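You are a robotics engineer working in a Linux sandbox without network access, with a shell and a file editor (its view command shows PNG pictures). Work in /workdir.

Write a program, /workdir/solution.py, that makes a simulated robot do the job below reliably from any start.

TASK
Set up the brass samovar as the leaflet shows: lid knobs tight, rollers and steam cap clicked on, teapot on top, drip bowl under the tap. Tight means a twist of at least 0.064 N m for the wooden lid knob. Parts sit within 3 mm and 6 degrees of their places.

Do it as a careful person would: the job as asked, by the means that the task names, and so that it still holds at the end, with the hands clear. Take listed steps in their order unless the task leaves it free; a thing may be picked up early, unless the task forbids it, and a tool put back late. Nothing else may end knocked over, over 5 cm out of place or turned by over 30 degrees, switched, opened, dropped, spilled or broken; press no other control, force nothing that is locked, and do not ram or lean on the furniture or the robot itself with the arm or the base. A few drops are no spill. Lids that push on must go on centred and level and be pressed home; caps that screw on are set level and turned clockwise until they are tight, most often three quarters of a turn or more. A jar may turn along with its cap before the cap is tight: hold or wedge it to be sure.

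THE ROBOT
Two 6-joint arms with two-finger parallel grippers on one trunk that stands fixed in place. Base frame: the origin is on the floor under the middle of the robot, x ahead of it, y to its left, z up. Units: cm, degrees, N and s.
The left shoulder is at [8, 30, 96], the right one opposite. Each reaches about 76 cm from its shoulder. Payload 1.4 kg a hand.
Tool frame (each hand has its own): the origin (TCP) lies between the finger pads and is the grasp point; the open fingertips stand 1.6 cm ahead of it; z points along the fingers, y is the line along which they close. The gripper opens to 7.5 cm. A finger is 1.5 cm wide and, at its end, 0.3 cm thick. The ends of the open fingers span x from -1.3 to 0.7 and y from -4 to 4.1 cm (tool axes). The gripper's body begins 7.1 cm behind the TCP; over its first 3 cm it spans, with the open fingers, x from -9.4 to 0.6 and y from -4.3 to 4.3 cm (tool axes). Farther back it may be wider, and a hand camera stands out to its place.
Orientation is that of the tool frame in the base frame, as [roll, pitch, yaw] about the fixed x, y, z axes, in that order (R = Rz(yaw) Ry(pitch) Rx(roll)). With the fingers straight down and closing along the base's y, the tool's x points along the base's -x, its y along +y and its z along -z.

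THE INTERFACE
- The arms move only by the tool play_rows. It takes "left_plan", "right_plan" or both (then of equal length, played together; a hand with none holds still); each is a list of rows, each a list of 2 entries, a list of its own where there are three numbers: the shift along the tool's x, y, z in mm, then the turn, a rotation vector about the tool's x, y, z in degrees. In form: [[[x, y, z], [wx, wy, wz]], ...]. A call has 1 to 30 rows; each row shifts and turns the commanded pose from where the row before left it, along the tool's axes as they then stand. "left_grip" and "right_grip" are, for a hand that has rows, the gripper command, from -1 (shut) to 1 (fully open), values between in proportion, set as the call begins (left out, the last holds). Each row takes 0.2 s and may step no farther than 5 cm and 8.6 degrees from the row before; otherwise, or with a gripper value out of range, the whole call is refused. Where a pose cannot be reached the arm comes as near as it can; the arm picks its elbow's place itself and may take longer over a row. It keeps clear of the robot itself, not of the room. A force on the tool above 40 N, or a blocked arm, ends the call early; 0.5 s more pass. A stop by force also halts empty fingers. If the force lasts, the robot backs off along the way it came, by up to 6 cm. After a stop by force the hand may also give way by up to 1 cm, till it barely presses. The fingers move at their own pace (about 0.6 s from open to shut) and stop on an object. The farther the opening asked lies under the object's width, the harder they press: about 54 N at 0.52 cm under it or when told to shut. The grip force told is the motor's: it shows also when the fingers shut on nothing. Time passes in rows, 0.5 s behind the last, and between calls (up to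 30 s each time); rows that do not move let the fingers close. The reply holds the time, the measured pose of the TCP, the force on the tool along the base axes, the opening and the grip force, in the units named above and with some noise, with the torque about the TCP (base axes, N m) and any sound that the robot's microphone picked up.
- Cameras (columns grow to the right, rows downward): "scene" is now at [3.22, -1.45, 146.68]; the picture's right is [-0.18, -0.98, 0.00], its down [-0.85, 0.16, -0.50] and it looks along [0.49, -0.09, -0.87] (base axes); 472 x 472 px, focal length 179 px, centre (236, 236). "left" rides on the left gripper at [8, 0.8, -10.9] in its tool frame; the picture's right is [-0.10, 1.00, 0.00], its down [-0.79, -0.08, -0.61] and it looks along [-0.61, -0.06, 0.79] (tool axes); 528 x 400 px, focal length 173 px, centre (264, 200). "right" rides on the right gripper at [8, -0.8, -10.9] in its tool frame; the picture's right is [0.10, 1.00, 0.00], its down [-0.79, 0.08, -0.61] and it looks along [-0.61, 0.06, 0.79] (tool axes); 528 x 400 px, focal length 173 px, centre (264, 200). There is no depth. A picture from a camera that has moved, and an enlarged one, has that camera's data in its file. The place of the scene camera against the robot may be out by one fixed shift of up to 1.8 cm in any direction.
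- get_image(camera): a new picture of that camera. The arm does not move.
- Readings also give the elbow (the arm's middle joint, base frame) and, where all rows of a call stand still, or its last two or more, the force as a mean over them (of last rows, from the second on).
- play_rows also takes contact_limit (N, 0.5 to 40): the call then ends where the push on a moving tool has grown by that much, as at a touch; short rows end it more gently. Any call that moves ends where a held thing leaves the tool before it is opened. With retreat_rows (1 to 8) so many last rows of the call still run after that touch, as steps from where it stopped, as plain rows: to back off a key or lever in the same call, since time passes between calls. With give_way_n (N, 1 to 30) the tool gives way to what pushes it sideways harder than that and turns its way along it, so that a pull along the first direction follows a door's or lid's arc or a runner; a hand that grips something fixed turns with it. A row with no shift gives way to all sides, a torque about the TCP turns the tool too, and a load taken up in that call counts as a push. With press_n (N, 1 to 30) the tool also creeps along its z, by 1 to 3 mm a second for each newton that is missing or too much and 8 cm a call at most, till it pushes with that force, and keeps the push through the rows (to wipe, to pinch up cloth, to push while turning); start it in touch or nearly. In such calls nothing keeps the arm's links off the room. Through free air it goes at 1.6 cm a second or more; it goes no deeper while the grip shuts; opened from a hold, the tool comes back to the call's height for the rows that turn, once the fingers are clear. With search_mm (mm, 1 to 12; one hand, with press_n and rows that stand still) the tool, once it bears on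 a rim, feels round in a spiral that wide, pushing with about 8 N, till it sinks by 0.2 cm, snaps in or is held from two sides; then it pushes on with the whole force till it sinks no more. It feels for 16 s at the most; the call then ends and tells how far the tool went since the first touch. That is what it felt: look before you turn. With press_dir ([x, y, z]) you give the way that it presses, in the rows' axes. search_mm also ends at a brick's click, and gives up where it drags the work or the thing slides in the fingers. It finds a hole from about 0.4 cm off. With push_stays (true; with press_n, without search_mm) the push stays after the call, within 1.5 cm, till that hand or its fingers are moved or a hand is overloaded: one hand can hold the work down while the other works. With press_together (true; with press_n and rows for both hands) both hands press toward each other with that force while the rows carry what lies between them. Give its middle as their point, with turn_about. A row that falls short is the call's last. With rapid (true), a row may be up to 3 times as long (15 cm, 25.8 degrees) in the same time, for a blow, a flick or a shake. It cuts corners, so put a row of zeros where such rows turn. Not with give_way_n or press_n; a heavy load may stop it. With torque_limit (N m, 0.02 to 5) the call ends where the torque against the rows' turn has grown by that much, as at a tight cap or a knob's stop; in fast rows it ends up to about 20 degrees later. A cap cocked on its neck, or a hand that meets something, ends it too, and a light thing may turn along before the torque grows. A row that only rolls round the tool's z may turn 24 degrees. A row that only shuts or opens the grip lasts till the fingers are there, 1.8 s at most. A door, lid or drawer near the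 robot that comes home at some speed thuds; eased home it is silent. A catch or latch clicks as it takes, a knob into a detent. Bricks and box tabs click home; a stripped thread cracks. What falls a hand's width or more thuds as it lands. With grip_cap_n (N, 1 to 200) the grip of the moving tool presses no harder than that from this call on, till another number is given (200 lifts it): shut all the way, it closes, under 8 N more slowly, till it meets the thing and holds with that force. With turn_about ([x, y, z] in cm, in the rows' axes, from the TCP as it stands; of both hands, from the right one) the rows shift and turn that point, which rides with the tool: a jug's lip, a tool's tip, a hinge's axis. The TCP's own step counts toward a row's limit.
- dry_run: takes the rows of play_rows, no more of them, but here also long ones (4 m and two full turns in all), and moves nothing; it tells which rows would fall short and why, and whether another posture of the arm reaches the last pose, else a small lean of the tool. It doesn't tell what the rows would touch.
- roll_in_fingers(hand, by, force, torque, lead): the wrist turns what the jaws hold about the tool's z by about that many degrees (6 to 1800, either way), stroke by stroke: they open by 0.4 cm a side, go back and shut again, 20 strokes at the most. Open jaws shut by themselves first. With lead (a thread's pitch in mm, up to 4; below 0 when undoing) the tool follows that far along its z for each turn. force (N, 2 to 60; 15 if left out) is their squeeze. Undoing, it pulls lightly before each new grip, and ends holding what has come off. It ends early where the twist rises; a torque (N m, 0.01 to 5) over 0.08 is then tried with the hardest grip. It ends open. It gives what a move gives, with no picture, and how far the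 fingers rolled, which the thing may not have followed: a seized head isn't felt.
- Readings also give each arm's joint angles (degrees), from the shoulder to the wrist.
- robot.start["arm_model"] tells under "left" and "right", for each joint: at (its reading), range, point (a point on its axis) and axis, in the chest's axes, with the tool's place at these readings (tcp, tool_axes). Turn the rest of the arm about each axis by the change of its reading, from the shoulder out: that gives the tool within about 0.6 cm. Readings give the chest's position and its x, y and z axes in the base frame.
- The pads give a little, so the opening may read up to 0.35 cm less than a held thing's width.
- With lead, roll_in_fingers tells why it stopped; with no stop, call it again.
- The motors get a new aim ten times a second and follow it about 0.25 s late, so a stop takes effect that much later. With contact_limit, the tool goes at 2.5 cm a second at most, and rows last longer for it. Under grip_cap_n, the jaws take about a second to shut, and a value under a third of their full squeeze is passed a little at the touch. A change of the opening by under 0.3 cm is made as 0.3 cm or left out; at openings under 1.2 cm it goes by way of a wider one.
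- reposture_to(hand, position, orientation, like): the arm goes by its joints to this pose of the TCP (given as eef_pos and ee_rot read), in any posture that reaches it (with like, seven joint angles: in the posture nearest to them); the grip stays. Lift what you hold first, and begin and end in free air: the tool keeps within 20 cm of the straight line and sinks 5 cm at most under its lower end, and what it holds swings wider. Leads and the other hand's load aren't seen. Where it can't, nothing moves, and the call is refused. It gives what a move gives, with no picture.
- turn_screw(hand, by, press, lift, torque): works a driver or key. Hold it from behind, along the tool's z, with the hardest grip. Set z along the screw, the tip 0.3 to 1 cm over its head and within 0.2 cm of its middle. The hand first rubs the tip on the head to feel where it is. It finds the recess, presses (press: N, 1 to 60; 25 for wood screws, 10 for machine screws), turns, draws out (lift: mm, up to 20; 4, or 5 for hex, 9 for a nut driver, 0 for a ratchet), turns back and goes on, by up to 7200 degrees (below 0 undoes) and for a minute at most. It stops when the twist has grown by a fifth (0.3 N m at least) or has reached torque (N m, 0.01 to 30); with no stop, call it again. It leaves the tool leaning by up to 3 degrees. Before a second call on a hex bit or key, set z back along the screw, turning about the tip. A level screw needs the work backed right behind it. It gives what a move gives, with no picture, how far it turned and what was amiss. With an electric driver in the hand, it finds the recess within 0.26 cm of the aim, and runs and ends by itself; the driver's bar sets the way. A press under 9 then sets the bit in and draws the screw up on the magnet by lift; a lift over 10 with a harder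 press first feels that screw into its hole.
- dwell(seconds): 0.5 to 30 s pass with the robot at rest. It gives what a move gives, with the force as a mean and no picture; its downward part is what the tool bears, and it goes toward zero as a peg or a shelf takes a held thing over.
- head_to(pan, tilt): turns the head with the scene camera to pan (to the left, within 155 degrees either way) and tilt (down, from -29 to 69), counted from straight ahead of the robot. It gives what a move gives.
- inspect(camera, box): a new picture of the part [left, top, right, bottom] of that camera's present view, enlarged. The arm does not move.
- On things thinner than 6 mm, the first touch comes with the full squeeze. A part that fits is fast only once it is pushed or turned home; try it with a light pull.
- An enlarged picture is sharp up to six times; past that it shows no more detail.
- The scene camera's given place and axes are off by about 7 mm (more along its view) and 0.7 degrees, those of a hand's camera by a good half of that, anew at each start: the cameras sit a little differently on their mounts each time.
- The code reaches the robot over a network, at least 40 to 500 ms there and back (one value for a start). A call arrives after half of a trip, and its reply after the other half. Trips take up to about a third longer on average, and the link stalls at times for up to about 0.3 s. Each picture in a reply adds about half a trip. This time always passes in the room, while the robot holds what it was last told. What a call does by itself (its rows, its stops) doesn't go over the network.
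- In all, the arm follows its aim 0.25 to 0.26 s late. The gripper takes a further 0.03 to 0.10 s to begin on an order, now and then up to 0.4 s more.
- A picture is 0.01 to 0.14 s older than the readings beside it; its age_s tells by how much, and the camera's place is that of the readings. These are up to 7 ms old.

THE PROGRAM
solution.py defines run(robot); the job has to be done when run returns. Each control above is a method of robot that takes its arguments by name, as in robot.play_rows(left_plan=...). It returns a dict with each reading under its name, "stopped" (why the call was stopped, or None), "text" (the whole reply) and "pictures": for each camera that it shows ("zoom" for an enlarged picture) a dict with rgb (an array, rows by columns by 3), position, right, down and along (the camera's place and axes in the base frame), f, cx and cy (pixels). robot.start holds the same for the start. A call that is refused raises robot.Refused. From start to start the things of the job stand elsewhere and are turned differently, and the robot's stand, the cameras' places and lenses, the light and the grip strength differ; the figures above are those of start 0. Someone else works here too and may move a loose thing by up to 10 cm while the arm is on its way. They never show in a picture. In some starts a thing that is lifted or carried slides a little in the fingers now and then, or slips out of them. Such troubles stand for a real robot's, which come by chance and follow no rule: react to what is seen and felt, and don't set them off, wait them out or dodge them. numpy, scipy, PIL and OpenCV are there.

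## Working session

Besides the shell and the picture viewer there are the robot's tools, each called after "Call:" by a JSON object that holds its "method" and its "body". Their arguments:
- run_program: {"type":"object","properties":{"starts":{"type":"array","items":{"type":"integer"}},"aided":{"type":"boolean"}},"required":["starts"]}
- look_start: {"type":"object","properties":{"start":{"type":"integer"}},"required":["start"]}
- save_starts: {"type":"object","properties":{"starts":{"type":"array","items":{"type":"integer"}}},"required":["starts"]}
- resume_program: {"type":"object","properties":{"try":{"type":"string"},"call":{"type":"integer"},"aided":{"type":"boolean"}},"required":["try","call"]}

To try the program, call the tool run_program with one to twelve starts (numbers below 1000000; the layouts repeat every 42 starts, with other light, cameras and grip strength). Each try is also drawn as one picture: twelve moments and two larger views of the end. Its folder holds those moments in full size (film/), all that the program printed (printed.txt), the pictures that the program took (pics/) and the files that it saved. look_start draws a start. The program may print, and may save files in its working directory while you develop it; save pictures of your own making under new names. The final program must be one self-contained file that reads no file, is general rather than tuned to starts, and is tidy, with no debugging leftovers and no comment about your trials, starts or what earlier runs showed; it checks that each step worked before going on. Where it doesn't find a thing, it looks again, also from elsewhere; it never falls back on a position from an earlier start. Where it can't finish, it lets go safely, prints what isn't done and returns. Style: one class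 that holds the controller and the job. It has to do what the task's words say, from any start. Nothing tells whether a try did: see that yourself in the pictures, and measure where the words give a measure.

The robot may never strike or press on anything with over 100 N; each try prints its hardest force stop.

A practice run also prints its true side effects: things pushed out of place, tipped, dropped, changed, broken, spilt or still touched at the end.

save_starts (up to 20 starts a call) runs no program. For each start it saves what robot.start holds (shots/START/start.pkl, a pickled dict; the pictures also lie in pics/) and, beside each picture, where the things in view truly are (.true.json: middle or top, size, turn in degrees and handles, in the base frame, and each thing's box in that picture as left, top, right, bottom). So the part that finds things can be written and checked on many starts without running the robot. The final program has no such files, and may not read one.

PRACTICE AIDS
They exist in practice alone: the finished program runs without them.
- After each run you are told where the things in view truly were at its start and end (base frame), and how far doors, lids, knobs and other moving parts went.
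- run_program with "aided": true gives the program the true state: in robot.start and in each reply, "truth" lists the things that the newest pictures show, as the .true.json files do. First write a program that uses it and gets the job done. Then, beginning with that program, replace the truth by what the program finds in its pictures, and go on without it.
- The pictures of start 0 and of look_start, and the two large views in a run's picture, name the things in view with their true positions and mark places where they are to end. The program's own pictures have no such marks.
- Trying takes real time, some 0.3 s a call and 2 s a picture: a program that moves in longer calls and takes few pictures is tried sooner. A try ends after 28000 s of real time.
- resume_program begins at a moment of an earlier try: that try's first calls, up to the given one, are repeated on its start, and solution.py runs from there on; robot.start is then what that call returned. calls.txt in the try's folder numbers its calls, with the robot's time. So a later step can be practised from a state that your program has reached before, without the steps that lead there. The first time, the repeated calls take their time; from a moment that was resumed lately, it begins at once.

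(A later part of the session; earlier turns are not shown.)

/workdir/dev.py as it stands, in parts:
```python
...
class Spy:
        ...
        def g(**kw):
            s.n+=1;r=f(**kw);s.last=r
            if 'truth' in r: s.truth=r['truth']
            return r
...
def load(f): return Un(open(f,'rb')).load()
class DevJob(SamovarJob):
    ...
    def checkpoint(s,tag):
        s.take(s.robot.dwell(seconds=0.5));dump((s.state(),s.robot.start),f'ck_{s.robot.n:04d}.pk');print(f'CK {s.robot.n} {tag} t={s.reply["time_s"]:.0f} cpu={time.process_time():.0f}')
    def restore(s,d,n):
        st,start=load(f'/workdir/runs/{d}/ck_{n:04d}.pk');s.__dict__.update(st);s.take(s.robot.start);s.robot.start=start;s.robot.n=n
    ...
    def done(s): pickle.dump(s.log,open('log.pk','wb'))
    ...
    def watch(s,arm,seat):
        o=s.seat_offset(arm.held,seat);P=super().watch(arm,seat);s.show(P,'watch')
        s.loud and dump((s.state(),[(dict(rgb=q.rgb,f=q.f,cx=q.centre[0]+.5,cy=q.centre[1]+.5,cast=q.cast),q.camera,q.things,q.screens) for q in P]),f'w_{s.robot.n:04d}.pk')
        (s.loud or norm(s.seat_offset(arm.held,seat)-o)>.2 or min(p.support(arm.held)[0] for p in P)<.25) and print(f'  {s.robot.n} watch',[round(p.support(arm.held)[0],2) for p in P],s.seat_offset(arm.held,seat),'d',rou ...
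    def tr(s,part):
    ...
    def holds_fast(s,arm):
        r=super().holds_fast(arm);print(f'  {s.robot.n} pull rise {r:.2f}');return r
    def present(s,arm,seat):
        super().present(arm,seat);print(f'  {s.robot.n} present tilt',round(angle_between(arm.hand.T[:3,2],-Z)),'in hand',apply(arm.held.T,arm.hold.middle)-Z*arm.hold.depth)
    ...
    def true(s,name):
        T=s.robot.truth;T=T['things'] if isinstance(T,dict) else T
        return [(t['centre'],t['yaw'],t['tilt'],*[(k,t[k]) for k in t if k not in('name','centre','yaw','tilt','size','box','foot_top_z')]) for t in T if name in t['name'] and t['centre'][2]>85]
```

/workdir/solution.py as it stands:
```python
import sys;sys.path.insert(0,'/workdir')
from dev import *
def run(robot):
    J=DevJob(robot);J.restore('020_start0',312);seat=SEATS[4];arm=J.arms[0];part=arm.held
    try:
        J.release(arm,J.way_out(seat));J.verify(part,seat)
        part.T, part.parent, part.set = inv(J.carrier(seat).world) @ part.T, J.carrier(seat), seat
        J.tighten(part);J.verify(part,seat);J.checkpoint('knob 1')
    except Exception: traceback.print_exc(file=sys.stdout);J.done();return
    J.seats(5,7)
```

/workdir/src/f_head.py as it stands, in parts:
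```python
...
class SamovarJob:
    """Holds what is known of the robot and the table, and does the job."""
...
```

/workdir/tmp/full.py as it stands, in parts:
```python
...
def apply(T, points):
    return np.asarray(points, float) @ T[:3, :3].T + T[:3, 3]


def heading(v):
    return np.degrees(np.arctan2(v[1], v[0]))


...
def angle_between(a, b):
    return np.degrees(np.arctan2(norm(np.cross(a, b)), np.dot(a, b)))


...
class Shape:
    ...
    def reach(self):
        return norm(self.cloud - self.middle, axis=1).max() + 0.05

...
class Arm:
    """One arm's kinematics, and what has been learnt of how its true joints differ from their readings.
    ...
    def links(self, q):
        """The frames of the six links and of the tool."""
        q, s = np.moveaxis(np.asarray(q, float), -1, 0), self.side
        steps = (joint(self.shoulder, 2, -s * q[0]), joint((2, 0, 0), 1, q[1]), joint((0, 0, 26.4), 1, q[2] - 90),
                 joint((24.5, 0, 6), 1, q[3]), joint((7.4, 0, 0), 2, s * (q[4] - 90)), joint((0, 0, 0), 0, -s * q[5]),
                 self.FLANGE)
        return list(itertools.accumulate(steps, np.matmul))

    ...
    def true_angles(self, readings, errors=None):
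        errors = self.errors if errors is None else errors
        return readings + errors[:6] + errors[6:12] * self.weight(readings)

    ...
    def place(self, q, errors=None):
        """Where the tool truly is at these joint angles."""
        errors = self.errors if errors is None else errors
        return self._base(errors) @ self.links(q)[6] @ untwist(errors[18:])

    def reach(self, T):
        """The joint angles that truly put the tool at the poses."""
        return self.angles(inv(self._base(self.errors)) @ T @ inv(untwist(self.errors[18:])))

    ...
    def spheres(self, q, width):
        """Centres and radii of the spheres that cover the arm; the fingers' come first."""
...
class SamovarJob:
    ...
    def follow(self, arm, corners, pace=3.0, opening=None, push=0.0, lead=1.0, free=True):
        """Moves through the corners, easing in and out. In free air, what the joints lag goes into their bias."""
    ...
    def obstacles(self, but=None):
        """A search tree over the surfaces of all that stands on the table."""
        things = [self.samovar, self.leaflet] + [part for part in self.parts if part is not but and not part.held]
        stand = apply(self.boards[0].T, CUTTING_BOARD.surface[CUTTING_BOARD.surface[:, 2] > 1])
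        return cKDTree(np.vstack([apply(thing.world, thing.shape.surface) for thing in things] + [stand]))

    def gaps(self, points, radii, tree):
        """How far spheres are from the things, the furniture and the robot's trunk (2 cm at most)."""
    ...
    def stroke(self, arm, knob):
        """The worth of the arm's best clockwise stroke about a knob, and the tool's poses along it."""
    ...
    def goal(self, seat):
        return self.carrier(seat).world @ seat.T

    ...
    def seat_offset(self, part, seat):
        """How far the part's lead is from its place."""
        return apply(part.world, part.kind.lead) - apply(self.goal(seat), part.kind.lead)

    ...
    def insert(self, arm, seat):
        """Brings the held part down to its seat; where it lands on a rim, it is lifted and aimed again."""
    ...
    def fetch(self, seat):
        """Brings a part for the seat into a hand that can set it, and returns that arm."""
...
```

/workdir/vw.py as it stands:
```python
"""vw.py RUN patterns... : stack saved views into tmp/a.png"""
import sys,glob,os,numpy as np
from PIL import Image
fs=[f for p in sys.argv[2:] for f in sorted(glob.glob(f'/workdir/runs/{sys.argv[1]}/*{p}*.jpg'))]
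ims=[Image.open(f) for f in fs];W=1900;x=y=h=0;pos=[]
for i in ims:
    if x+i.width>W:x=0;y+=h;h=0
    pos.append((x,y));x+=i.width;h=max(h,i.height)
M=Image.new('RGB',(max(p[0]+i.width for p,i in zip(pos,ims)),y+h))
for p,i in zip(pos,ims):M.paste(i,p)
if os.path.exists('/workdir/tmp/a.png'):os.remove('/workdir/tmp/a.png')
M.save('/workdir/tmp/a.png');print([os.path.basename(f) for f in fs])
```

```bash
cd /workdir && python3 - <<'EOF'
from dv import *
L=pickle.load(open('runs/027_start0/log.pk','rb'))
a=Arm('left');b=Arm('right')
for l in L:
    if 318<=l['n']<=352 or 436<=l['n']<=459 or 540<=l['n']<=564:
        A=a if l['h']=='left' else b
        T=A.links(l['r'])[6];print(l['n'],l['h'][0],'w%.2f'%l['w'],apply(T,Z*.6),'az%4.0f'%heading(T[:3,2]),'F',l['F'],'c-r',(l['c']-l['r']).round(1))
EOF
```

```text
318 r w6.91 [ 16.92 -51.76 105.74] az -57 F [0.1, -0.1, -2.0] c-r [-0.2 -0.6 -0.5  0.3  0.6 -0. ]
320 l w3.15 [56.95 -3.91 96.54] az -34 F [3.1, -1.5, 0.7] c-r [ 0.3 -1.5  1.2 -1.4  0.8  0.6]
322 l w3.15 [56.67 -3.85 94.16] az -34 F [-0.1, 0.6, 0.7] c-r [ 0.2  0.8  1.1 -1.1  0.8  0.4]
323 l w3.15 [56.2  -3.46 93.9 ] az  16 F [-2.5, 2.9, 1.2] c-r [ 0.2  0.8 -0.5 -0.1  0.2  1. ]
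324 l w3.13 [56.33 -3.29 94.1 ] az  16 F [0.4, -0.3, -0.1] c-r [-0.1 -1.4  1.1 -1.5 -0.6  0.6]
325 l w3.15 [56.21 -3.48 94.09] az  16 F [2.5, -1.9, 0.3] c-r [ 0.1 -1.2  0.5 -0.8 -0.6  0.8]
326 l w2.04 [56.18 -3.62 94.07] az  16 F [-0.1, 1.8, -0.4] c-r [ 0.1 -1.1  0.3 -0.5 -0.5  0.2]
327 l w2.04 [56.55 -3.49 94.02] az  -3 F [1.7, -3.2, 0.5] c-r [-0.2 -1.3  0.9  0.1 -1.1 -0.4]
328 l w2.04 [56.71 -3.55 93.97] az -24 F [1.4, -2.2, 0.6] c-r [-0.2 -1.2  0.9  0.2 -0.7 -0.4]
329 l w2.04 [56.81 -3.65 93.79] az -43 F [-2.8, 1.4, -0.1] c-r [-0.3  0.9 -0.2  1.2 -0.8 -0.3]
330 l w2.04 [56.89 -3.78 93.74] az -64 F [0.1, 0.0, 0.5] c-r [-0.3  1.  -0.   0.9 -0.8 -0.3]
331 l w2.04 [56.85 -3.85 93.57] az -84 F [-5.2, 0.3, 0.0] c-r [-0.2  1.2 -0.6  1.5 -0.4 -0.5]
332 l w3.13 [56.79 -3.98 93.65] az -84 F [0.1, -0.2, -0.9] c-r [-0.4  1.3 -0.6  1.5 -0.5 -0.6]
333 l w3.13 [56.2  -3.48 93.94] az  16 F [-3.3, 4.1, -0.9] c-r [ 0.2  1.  -0.8  0.4  0.1  0.9]
334 l w3.13 [56.34 -3.26 94.05] az  16 F [-1.2, 0.7, -1.5] c-r [-0.1 -1.4  0.2 -1.  -0.7  0.6]
335 l w3.13 [56.23 -3.48 94.03] az  16 F [-1.5, 2.4, -0.7] c-r [ 0.1 -0.4 -0.3 -1.  -0.7  0.7]
336 l w2.04 [56.4  -3.78 94.23] az  16 F [0.1, -0.1, -0.3] c-r [ 0.1 -0.3 -0.3  0.1 -0.5  0.7]
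337 l w2.04 [56.61 -3.53 94.22] az  -4 F [2.6, -3.7, -0.5] c-r [-0.2 -1.3  0.5 -0.2 -0.8 -0.4]
338 l w2.02 [56.78 -3.6  94.12] az -24 F [0.8, 0.0, -0.1] c-r [-0.2 -1.4  0.5 -0.1 -0.7 -0.5]
339 l w2.02 [56.8  -3.69 93.99] az -43 F [-2.4, 0.6, 0.3] c-r [-0.3  0.9 -1.   1.4 -1.  -0.7]
340 l w2.02 [56.93 -3.8  93.9 ] az -64 F [-3.0, 1.3, 0.2] c-r [-0.2  0.7 -0.3  0.7 -0.5 -0.5]
341 l w2.02 [56.97 -3.91 93.75] az -84 F [-5.4, 1.0, 0.5] c-r [-0.2  0.7 -0.2  0.9 -0.6 -0.6]
342 l w3.11 [56.95 -3.92 93.76] az -84 F [-4.3, 1.2, 0.4] c-r [-0.2  0.7 -0.2  0.9 -0.5 -0.6]
343 l w3.11 [56.21 -3.51 93.95] az  16 F [-3.3, 4.9, 0.3] c-r [ 0.2  1.  -0.7  0.2  0.5  1.2]
344 l w2.08 [56.3  -3.65 93.9 ] az  16 F [-2.5, 3.0, 0.1] c-r [ 0.2  0.6 -0.2  0.2  0.3  0.6]
345 l w2.08 [56.62 -3.44 93.96] az  -4 F [2.6, -2.4, 0.2] c-r [-0.1 -1.7  0.9 -0.9 -0.6 -0.3]
346 l w2.08 [56.76 -3.52 93.94] az -23 F [2.6, -2.1, -1.1] c-r [-0.2 -1.6  0.5 -0.2 -1.  -0.4]
347 l w2.08 [56.83 -3.59 93.74] az -43 F [-2.8, 0.8, 0.0] c-r [-0.3  0.6 -0.3  0.2 -1.1 -0.4]
348 l w2.08 [56.94 -3.66 93.67] az -63 F [-2.4, 1.4, 0.0] c-r [-0.2  0.7 -0.4  0.4 -1.1 -0.4]
349 l w2.08 [56.96 -3.79 93.54] az -83 F [-3.7, 1.4, 0.1] c-r [-0.2  1.1 -1.4  1.9 -1.  -1. ]
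350 l w3.17 [56.95 -3.78 93.53] az -84 F [-4.5, 1.1, -0.2] c-r [-0.2  0.9 -0.7  1.1 -0.9 -0.5]
351 l w3.17 [56.16 -3.49 93.92] az  16 F [-3.3, 4.7, -0.2] c-r [ 0.2  1.2 -1.1  0.4  0.5  1. ]
352 l w3.15 [56.3  -3.28 93.93] az  16 F [-4.7, 3.9, 0.7] c-r [-0.   0.8 -0.2 -1.4 -0.3  0.9]
436 l w2.10 [56.91 -4.03 94.47] az  -5 F [2.8, -3.6, -0.8] c-r [-0.2 -1.4  0.5 -0.1 -0.6 -0. ]
437 l w2.10 [56.97 -4.1  94.45] az -14 F [2.0, -3.4, -0.3] c-r [-0.3 -1.5  0.4  0.2 -0.6 -0.4]
438 l w2.10 [56.98 -4.19 94.44] az -25 F [3.1, -3.1, -0.2] c-r [-0.2 -1.6  0.5 -0.  -0.1 -0.7]
439 l w2.10 [56.84 -4.4  94.26] az -45 F [-2.7, 0.9, -0.7] c-r [-0.5  0.6 -0.8  1.1 -0.  -0.9]
440 l w2.10 [56.9  -4.59 94.14] az -64 F [-5.7, 1.1, 0.1] c-r [-0.6  0.5 -0.4  1.  -0.  -1.2]
441 l w2.08 [57.1  -4.69 94.03] az -84 F [-4.4, 0.3, -0.9] c-r [-0.7  1.2 -1.7  2.9 -0.2 -1.1]
442 l w3.17 [57.25 -4.14 93.79] az -84 F [-4.9, 0.9, -0.3] c-r [-0.1  0.8 -0.8  1.2 -0.  -0.6]
443 l w3.15 [56.26 -3.6  94.32] az  16 F [-2.4, 2.3, 1.6] c-r [ 0.2  1.8 -1.4 -0.8  0.2  1.6]
444 l w1.99 [56.54 -4.07 94.53] az  15 F [-2.5, 2.4, 1.0] c-r [ 0.1  1.6 -1.2  0.7  0.3  1.1]
445 l w1.99 [57.25 -4.16 94.6 ] az  -5 F [2.9, -3.8, -1.3] c-r [-0.  -1.7  0.6  1.  -0.4 -0.7]
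446 l w1.99 [57.29 -4.22 94.53] az  -5 F [0.1, -0.3, -0.1] c-r [-0.  -0.1  0.1 -1.5 -0.1  0.5]
447 l w3.11 [57.39 -4.28 94.68] az  -5 F [0.1, -0.3, -0.2] c-r [ 0.  -0.1  0.1 -1.1 -0.1  0.2]
448 l w3.11 [55.93 -4.53 98.16] az  -6 F [1.3, -2.3, -0.8] c-r [ 0.3 -1.6  1.   0.3  0.7  0.4]
450 l w3.99 [57.95 -4.23 95.74] az -84 F [-2.3, 0.9, -0.3] c-r [-0.3 -1.   3.1 -1.1 -0.4 -0.4]
453 l w3.99 [55.78 -4.49 94.  ] az -83 F [3.7, -1.4, 0.0] c-r [ 0.2 -1.4  0.4 -0.1  0.7  0.3]
454 l w4.01 [56.27 -4.32 93.74] az -84 F [-5.6, 0.7, -0.8] c-r [-0.4  0.8 -0.6  0.6 -0.4 -0.6]
455 l w4.01 [56.29 -4.31 93.75] az -84 F [-5.1, 1.3, -0.9] c-r [-0.3  0.5  0.1 -0.1 -0.2 -0.2]
456 l w4.01 [56.32 -4.3  93.86] az -84 F [2.7, -1.6, 0.1] c-r [-0.3 -1.6  1.2 -1.3  0.6 -0.3]
457 l w2.08 [56.12 -4.26 93.9 ] az -84 F [1.3, -0.3, -0.2] c-r [-0.3 -1.   0.  -0.8  0.8 -0.2]
458 l w3.99 [56.33 -4.22 94.2 ] az -84 F [-1.5, 0.5, -1.3] c-r [-0.2 -1.   0.6 -0.9  0.8 -0.1]
459 l w3.99 [56.26 -2.52 97.86] az -84 F [-0.2, -1.0, -0.7] c-r [-0.3 -1.6 -0.4  0.9 -0.6 -0.8]
540 l w3.13 [ 15.97  54.05 105.9 ] az  70 F [1.4, 0.9, -0.9] c-r [-0.1 -0.6  0.4  0.2 -0.3 -0.2]
542 r w3.13 [ 56.38 -12.84  95.55] az  22 F [3.4, 1.4, 0.5] c-r [-0.4 -1.1  0.4 -0.4 -0.8 -0.3]
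544 r w3.13 [ 56.56 -13.51  93.43] az  24 F [-1.0, -1.1, 0.9] c-r [-0.3  1.2  0.7 -0.6 -0.4 -0.3]
545 r w3.13 [ 56.77 -13.38  93.45] az  75 F [1.1, 0.8, 1.5] c-r [-0.5  0.3  0.3 -0.4 -0.5 -0.6]
546 r w3.13 [ 56.67 -13.11  93.56] az  75 F [2.6, 0.3, 0.8] c-r [ 0.3 -1.9  1.6 -1.8  0.3  0.4]
547 r w2.08 [ 56.54 -13.01  93.75] az  75 F [-0.2, -0.6, 0.0] c-r [ 0.2 -1.2  0.7 -1.3  0.5  0.2]
548 r w2.08 [ 56.68 -13.27  93.41] az  56 F [2.5, -0.2, 1.8] c-r [ 0.1 -1.5  1.9 -1.4  1.6  0.7]
549 r w2.04 [ 56.6  -13.58  93.65] az  34 F [2.1, -0.1, -0.5] c-r [ 0.2 -0.6  1.5 -1.1  0.7  0.6]
550 r w2.04 [ 56.36 -13.74  92.84] az  13 F [-3.4, -1.9, 0.4] c-r [ 0.4  1.3 -0.6  0.7  0.6  0.4]
551 r w2.04 [ 56.41 -13.75  92.82] az   2 F [-2.7, -3.0, -0.1] c-r [ 0.4  1.2 -0.5  0.8  0.5  0.8]
552 r w2.04 [ 56.48 -13.77  92.81] az -10 F [-3.4, -2.9, -0.4] c-r [0.4 0.7 0.2 0.3 0.1 0.5]
553 r w2.04 [ 56.46 -13.79  92.86] az -20 F [-1.8, -1.5, 0.3] c-r [ 0.6  1.1 -0.3  0.8  0.2  1. ]
554 r w2.04 [ 56.43 -13.85  92.9 ] az -32 F [-2.8, -2.9, -1.8] c-r [ 0.6  1.4 -1.   1.2 -0.2  0.9]
555 r w3.13 [ 56.23 -14.24  92.96] az -33 F [-3.5, -2.9, 1.1] c-r [ 0.6  1.5 -1.   0.4 -1.   0.9]
556 r w3.15 [ 56.93 -13.5   93.38] az  75 F [-4.4, 0.0, -0.7] c-r [-0.3  0.4  0.3 -0.3 -0.4 -0.6]
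557 r w3.15 [ 56.87 -12.97  93.48] az  75 F [4.1, 0.2, 0.3] c-r [ 0.2 -1.3  0.5 -0.5  0.4  0.3]
558 r w2.10 [ 56.78 -12.94  93.49] az  75 F [4.8, -0.6, 0.3] c-r [ 0.2 -1.3  0.5 -0.7  0.5  0.3]
559 r w2.10 [ 56.39 -13.24  93.23] az  57 F [4.3, 0.8, 0.7] c-r [ 0.1 -1.3  0.5 -1.2  1.5  0.5]
560 r w2.06 [ 56.19 -13.26  93.14] az  47 F [1.7, 0.6, 1.2] c-r [ 0.  -1.3  0.8 -1.7  1.4  0.2]
561 r w2.06 [ 56.06 -13.29  93.07] az  36 F [0.6, 0.5, 1.6] c-r [ 0.1 -1.   0.4 -1.5  1.6  0.2]
562 r w2.06 [ 56.04 -13.24  93.06] az  37 F [2.2, -0.1, 1.0] c-r [-0.  -0.3  0.3 -0.4  0.3  0.1]
563 r w3.15 [ 56.18 -13.58  93.07] az  36 F [1.3, 0.2, 0.0] c-r [ 0.2 -0.3  0.4 -0.4 -0.1  0.2]
564 r w3.15 [ 55.26 -14.18  97.09] az  36 F [1.1, 0.1, -1.1] c-r [-0.3 -1.5 -0.   0.4 -0.6 -0.4]
```

View /workdir/runs/027_start0/film.png

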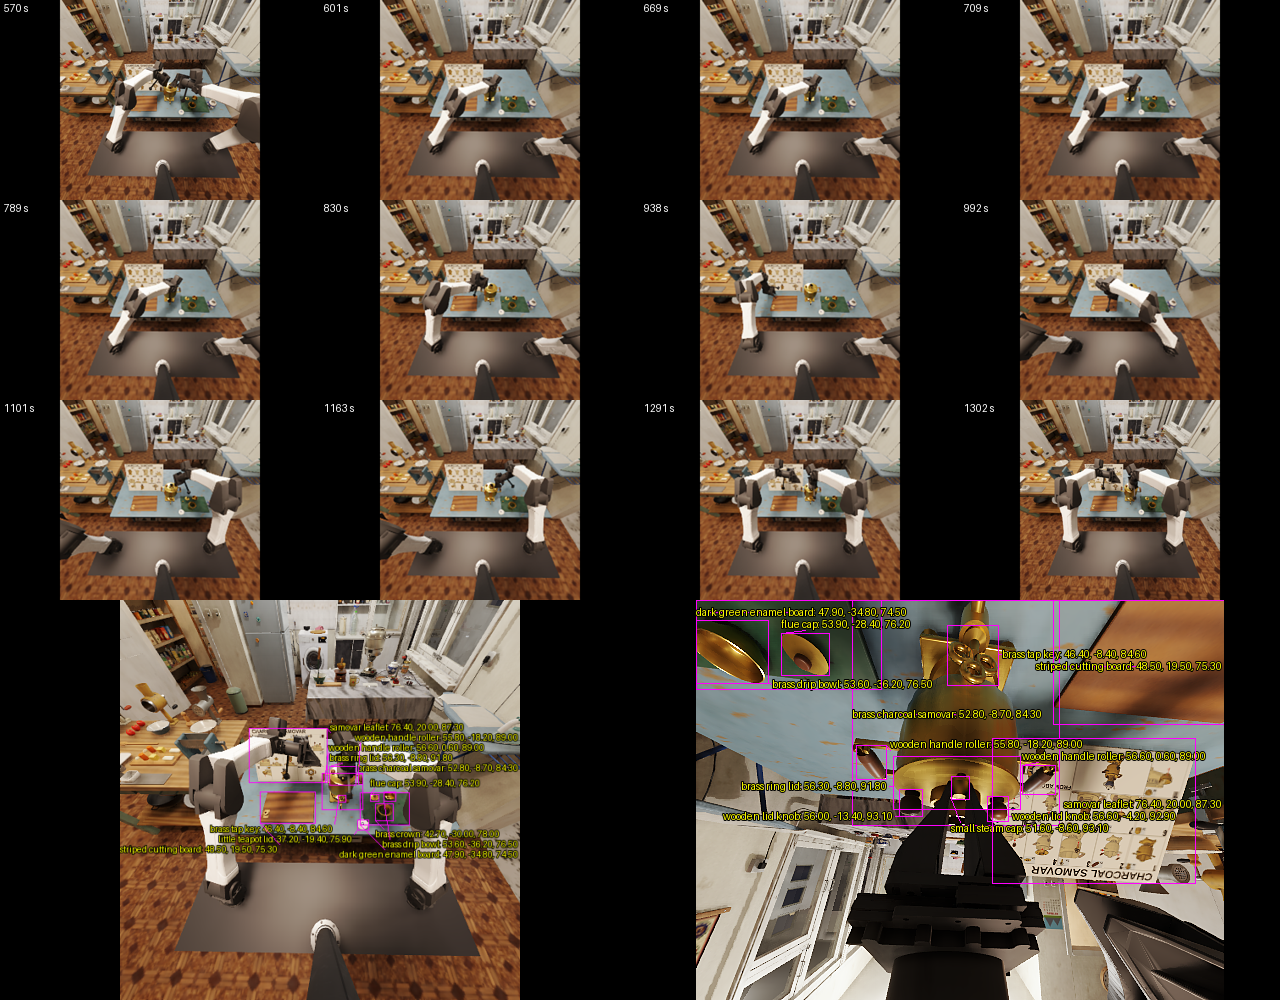

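```bash
cd /workdir && python3 - <<'EOF'
from dev import *
L=pickle.load(open('runs/027_start0/log.pk','rb'))
st,start=load('runs/020_start0/ck_0312.pk');J=SamovarJob(None);J.__dict__.update(st)
a=J.arms[0];S=inv(J.samovar.T)
row=''
for l in L:
    if 322<=l['n']<=446:
        T=S@a.place(a.true_angles(l['r']));p=apply(T,Z*.6);az=heading(T[:3,2])
        if l['w']>3 and az>0 and row.endswith('|'):print(row);row=''
        if az>5 or az<-75: row+=f" {'o' if l['w']>3 else 'c'}{p[0]:5.2f},{p[1]:4.2f},{p[2]-19:5.2f}"+('|' if l['w']>3 and az<-75 else '')
print(row)
k=a.held;k.T=J.goal(SEATS[4]);k.parent=None;k.held=False
sc,tools=J.stroke(a,k);q=a.reach(tools);P,r=a.spheres(q,3.15);g=J.gaps(P,r,J.obstacles(but=k))
print(angle_between(tools[0][:3,2],-Z))
for i in (0,2,4,8,12,16,20):print(i,round(heading(tools[i][:3,2])),'fingers',g[i,:45].min().round(2),g[i,45:90].min().round(2),'palm',g[i,90:110].min().round(2),g[i,90:110].argmin(),'cam',apply(S,P[i,109]))
EOF
```

```text
 o-0.01,4.80, 0.40 o 0.11,4.97, 0.61 o-0.01,4.77, 0.60 c-0.03,4.64, 0.59 c 0.15,4.81, 0.41 o 0.09,4.68, 0.48|
 o-0.01,4.78, 0.45 o 0.13,5.00, 0.56 o 0.01,4.78, 0.54 c 0.19,4.47, 0.74 c 0.27,4.76, 0.58 o 0.25,4.75, 0.59|
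 o-0.00,4.75, 0.46 c 0.09,4.61, 0.41 c 0.25,4.88, 0.37 o 0.24,4.88, 0.37|
 o-0.06,4.76, 0.43 o 0.08,4.98, 0.44 o-0.05,4.77, 0.55 c 0.18,4.53, 0.81 c 0.18,4.75, 0.47 o 0.11,4.75, 0.46|
 o-0.06,4.81, 0.49 o 0.09,5.02, 0.58 o-0.07,4.81, 0.47 o 0.12,5.05, 0.55 c 0.23,4.75, 0.59 c 0.38,4.84, 0.45 o 0.36,4.84, 0.52|
 o-0.04,4.78, 0.67 o 0.11,5.00, 0.77 o-0.03,4.76, 0.71 c 0.47,4.42, 1.30 c 0.57,4.43, 1.31 o 0.55,4.37, 1.39|
 o-0.20,4.77, 0.95 o-0.11,4.88, 0.92 o-0.08,4.87, 0.95 o-0.10,4.85, 0.93 c 0.13,4.41, 0.92 c 0.50,4.52, 0.95 o 0.52,4.51, 0.95|
 o 0.64,4.26, 1.38 o 0.88,3.90, 1.53 o 0.48,4.33, 1.45 o 0.23,4.57, 1.17 c 0.19,4.21, 1.11 c 0.11,4.56, 1.06 o-0.40,4.93, 0.21|
 o-0.87,4.84,-0.11 o-0.83,4.86,-0.10 o-0.52,4.89, 0.22 o-0.46,4.90, 0.19 c 0.03,4.51, 0.47 c 0.29,4.34, 0.46 o 0.51,4.35, 0.60|
 o-0.05,4.72, 0.87 o 0.08,4.92, 0.87 o-0.02,4.75, 0.83 o 0.09,4.90, 0.84 c 0.43,4.41, 0.94 c 0.24,4.13, 0.81 o 0.33,4.27, 0.81|
 o 0.03,4.70, 0.76 c 0.32,4.33, 0.91 c 0.40,3.99, 0.84 o 0.55,4.53, 0.61|
 o 0.05,4.66, 0.83 c 0.34,4.19, 1.05
70.0
0 10 fingers 1.2 0.07 palm 2.0 0 cam [-14.42   2.69  15.5 ]
2 0 fingers 1.19 0.07 palm 2.0 0 cam [-14.53   5.25  15.5 ]
4 -10 fingers 1.17 0.04 palm 2.0 0 cam [-14.19   7.78  15.5 ]
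8 -30 fingers 1.13 -0.02 palm 2.0 0 cam [-12.24  12.48  15.5 ]
12 -50 fingers 1.07 0.24 palm 2.0 0 cam [-8.79 16.23 15.5 ]
16 -70 fingers 0.99 0.73 palm 2.0 0 cam [-4.28 18.58 15.5 ]
20 -90 fingers 0.91 0.91 palm 2.0 0 cam [ 0.77 19.24 15.5 ]
```

```bash
cd /workdir && python3 - <<'EOF'
from dv import *
L=pickle.load(open('runs/027_start0/log.pk','rb'))
b=Arm('right')
for l in L:
    if l['n']>=637:
        T=b.links(l['r'])[6];print(l['n'],'w%.2f'%l['w'],apply(T,Z*1.1),'p',l['push'],'F',l['F'],'c-r',(l['c']-l['r']).round(1))
EOF
python3 vw.py 027_start0 0635 0642
```

```text
637 w1.32 [52.03 -9.21 92.67] p 0.0 F [0.8, 1.4, 2.6] c-r [-0.1  1.7 -0.1  0.3 -0.2  0.1]
638 w1.32 [52.01 -9.19 92.25] p 0.0 F [-1.9, -1.5, 2.1] c-r [-0.   1.4  0.4 -0.1 -0.2  0.1]
639 w1.32 [51.96 -9.13 92.29] p 2 F [1.7, 2.4, 2.0] c-r [0.1 0.1 0.2 1.  0.5 0.9]
640 w1.32 [52.01 -9.17 92.3 ] p 0.5 F [0.3, 0.4, 0.5] c-r [ 0.1 -0.3  0.2  0.3 -0.2  0.2]
643 w1.32 [51.97 -9.19 92.23] p 4 F [3.3, 1.6, 5.4] c-r [-0.   1.3  0.1  2.1 -0.6  0.2]
644 w1.32 [51.98 -9.21 92.2 ] p 6 F [0.3, -0.1, 5.1] c-r [ 0.   2.   0.6  2.8 -0.7  0.3]
645 w1.32 [51.94 -9.18 92.12] p 8 F [2.1, 1.1, 7.9] c-r [-0.1  2.6  1.1  3.5 -0.9  0.2]
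646 w1.32 [51.94 -9.25 92.09] p 10 F [-0.5, 0.9, 8.8] c-r [ 0.1  3.3  1.7  4.  -1.   0.2]
647 w1.32 [51.92 -9.25 92.06] p 12 F [1.2, 0.7, 13.1] c-r [-0.1  4.   2.   4.9 -1.3  0.2]
648 w1.32 [51.89 -9.27 92.02] p 14 F [-0.5, 0.4, 13.4] c-r [-0.   4.6  2.7  5.5 -1.4  0.2]
649 w1.32 [51.83 -9.3  91.94] p 16 F [1.1, 0.5, 15.7] c-r [-0.   5.3  3.   6.3 -1.6  0.2]
650 w1.32 [51.78 -9.32 91.9 ] p 18 F [0.1, 0.3, 16.6] c-r [-0.   5.9  3.7  6.9 -1.8  0.1]
651 w1.32 [51.7  -9.33 91.83] p 20 F [-0.8, 0.8, 18.3] c-r [-0.   6.6  4.1  7.6 -2.   0.2]
652 w1.32 [51.97 -9.13 92.24] p 0.0 F [-1.2, -0.9, -1.3] c-r [-0.1 -0.1  0.1  0.8 -0.3 -0. ]
653 w1.32 [51.92 -9.14 93.75] p 0.0 F [3.0, 0.8, 0.0] c-r [ 0.  -0.7 -0.4  0.2 -0.2  0.1]
654 w1.32 [51.84 -9.22 92.65] p 0.0 F [-0.5, -0.4, 1.6] c-r [ 0.   1.3 -0.4  0.5 -0.2  0.2]
['v0635_watch.jpg', 'v0642_watch.jpg']
```

View /workdir/tmp/a.png

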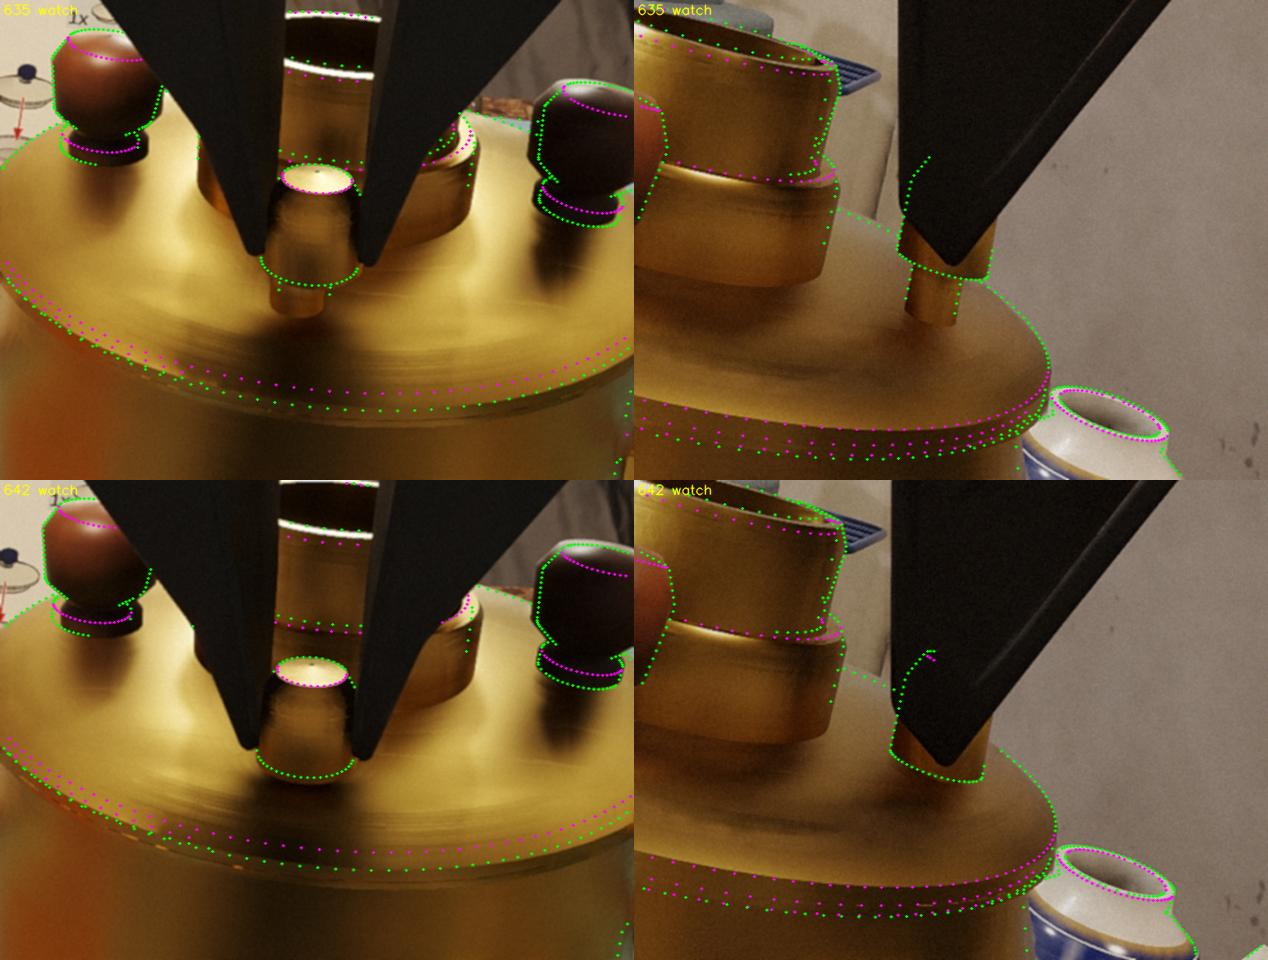

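```bash
cd /workdir && cat > solution.py <<'EOF'
import sys;sys.path.insert(0,'/workdir')
from dev import *
def run(robot):
    J=DevJob(robot);J.restore('027_start0',600);seat=SEATS[6]
    try:
        arm=J.fetch(seat);J.present(arm,seat);J.insert(arm,seat);J.checkpoint('cap on vent');J.heard=''
        for push in (6,12,16,20,22,24,26,28,30,32):
            try: J.follow(arm,[arm.q],1.5,push=push,free=False)
            except Failed as e: print(e)
            print(push,J.reply[arm.name+'_contact_force'],(arm.command-arm.readings).round(1),J.seat_offset(arm.held,seat))
            if J.heard:break
        J.follow(arm,[arm.q],1.5,free=False);J.watch(arm,seat);print(J.tr(arm.held),J.true('ring lid'))
        J.holds_fast(arm)
    except Exception: traceback.print_exc(file=sys.stdout)
    J.done()
EOF
python3 -c "import dv"
```

```text
(no output)
```

Call:
{"method": "resume_program", "body": {"try": "027_start0", "call": 600, "aided": true}}

```text
start 0: the program ran to its end; ended at 1312 s after 57 calls; force stops 0; side effects: samovar vent cap is still touched; picture: runs/028_start0/film.png
truly, at the start (base frame, cm): brass charcoal samovar middle [53.0, -8.0, 84.3], turned -90.0 degrees; brass ring lid middle [50.0, 13.3, 76.2], turned 20.0 degrees; brass tap key middle [62.8, 25.3, 77.0], turned -145.0 degrees; flue cap middle [53.9, -28.4, 76.2], turned 178.0 degrees; brass crown middle [42.7, -30.0, 78.0], turned 178.0 degrees; little blue teapot middle [46.1, -52.2, 77.5], turned -25.0 degrees; little teapot lid middle [37.2, -19.4, 75.9], turned -63.0 degrees; brass drip bowl middle [53.6, -36.2, 76.5], turned 178.0 degrees; wooden lid knob middle [54.7, 30.2, 76.2], turned 116.0 degrees; wooden handle roller middle [43.7, 24.7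, 75.8], turned 90.0 degrees; wooden lid knob middle [35.8, 32.0, 75.2], turned -167.0 degrees; wooden handle roller middle [53.5, 24.7, 75.8], turned 90.0 degrees; small steam cap middle [50.0, -23.1, 75.7], turned 178.0 degrees; striped cutting board middle [48.5, 19.5, 75.3], turned 0.0 degrees; dark green enamel board middle [47.9, -34.8, 74.5], turned 178.0 degrees
truly, at the end (base frame, cm): brass charcoal samovar middle [52.3, -8.5, 84.3], turned -90.0 degrees; brass ring lid middle [55.6, -8.6, 91.8], turned -85.0 degrees; brass tap key middle [46.0, -8.5, 84.6], turned -90.0 degrees; flue cap middle [53.9, -28.4, 76.2], turned 178.0 degrees; brass crown middle [42.7, -30.0, 78.0], turned 178.0 degrees; little blue teapot middle [46.1, -52.2, 77.5], turned -25.0 degrees; little teapot lid middle [37.2, -19.4, 75.9], turned -63.0 degrees; brass drip bowl middle [53.6, -36.2, 76.5], turned 178.0 degrees; wooden lid knob middle [56.0, -13.2, 93.1], turned -17.0 degrees; wooden handle roller middle [55.7, 0.9, 89.0], turned 90.0 degrees; wooden lid knob middle [55.3, -4.0, 92.9], turned 53.0 degrees; wooden handle roller middle [55.7, -17.9, 89.0], turned -90.0 degrees; small steam cap middle [51.1, -9.0, 92.5], turned -135.0 degrees; striped cutting board middle [48.5, 19.5, 75.3], turned 0.0 degrees; dark green enamel board middle [47.9, -34.8, 74.5], turned 178.0 degrees; samovar leaflet middle [76.4, 20.0, 87.3], turned -90.0 degrees
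truly, parts that move: noodle machine crank turns from 0 (shut) to 360 (open) degrees: 0 at the start, 0 to 0 on the way, 0 at the end
  604 pick steam cap right tilt 23 grip 1.5 1.1
  608 sight 0.78 moved [-0.07 -0.16  0.08] 0 err [-0.5 -0.5  0.1]
  612 sight 0.82 moved [-0.23  0.05 -0.08] 0 err [-0.8 -0.4 -0. ]
  619 hold 0.74 w1.34 [0.15 0.01 0.11] [-0.   1.7  0. ]
  622 hold 0.51 w1.34 [ 0.27  0.04 -0.07] [-4.6  1.3  2.2]
  627 watch [0.33, 0.15] [0.2  0.61 2.33] d 0.71 rot 14.0 true [-3.8  0.4 20.7] y-141 t2 err [-0.5 -0.3  0.1]
  627 present tilt 24 in hand [0.08 0.04 0.3 ]
  630 watch [0.3, 0.37] [0.12 0.14 1.02] d 0.47 rot 5.8 true [-4.4 -0.2 19.6] y-134 t16 err [ 0.  -0.2 -0.1]
  633 watch [0.39, 0.47] [-0.01  0.09  0.9 ] d 0.17 rot 13.9 true [-4.6 -0.3 19.4] y-143 t15 err [-0.1 -0.   0. ]
  637 watch [0.41, 0.51] [-0.03  0.05  0.88] d 0.05 rot 14.8 true [-4.6 -0.3 19.4] y-142 t15 err [-0.1 -0.1 -0. ]
  641 enter 0.8 True [ 0.03 -0.14  0.09] F [-2.0, -0.9, 2.9] rot 14.5 bias [ 0.  -0.5  0.3 -0.3 -0.   0.1]
  646 watch [0.47, 0.5] [-0.1  -0.13  0.06] d 0.25 rot 2.5 true [-4.5 -0.4 18.6] y-135 t2 err [ 0.  -0.2  0. ]
CK 647 cap on vent t=1297 cpu=9
6 [2.3, 1.2, 7.0] [-0.1  1.7  1.1  1.4  0.   0.1] [-0.17 -0.11 -0.07]
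12 [-2.4, -0.9, 9.0] [-0.   3.7  2.5  2.6  0.2  0.2] [-0.22 -0.14 -0.15]
16 [-3.8, -2.0, 13.6] [-0.   5.2  2.9  3.8  0.2  0.1] [-0.25 -0.18 -0.26]
20 [-1.9, -1.0, 17.9] [-0.   6.3  4.3  4.3  0.3 -0. ] [-0.29 -0.2  -0.31]
  652 HEARD snap [0.0, 22.0]
22 [-0.7, 0.2, 20.0] [0.  7.1 4.5 4.8 0.4 0.1] [-0.4  -0.25 -0.43]
  655 watch [0.48, 0.47] [-0.1  -0.14 -0.08] d 0.16 rot 0.7 true [-4.5 -0.4 18.5] y-135 t0 err [-0.1 -0.1 -0. ]
true [-4.5 -0.4 18.5] y-135 t0 err [-0.1 -0.1 -0. ] [([55.8, -8.5, 91.8], -86.0, 0)]
  657 pull rise 0.17
```

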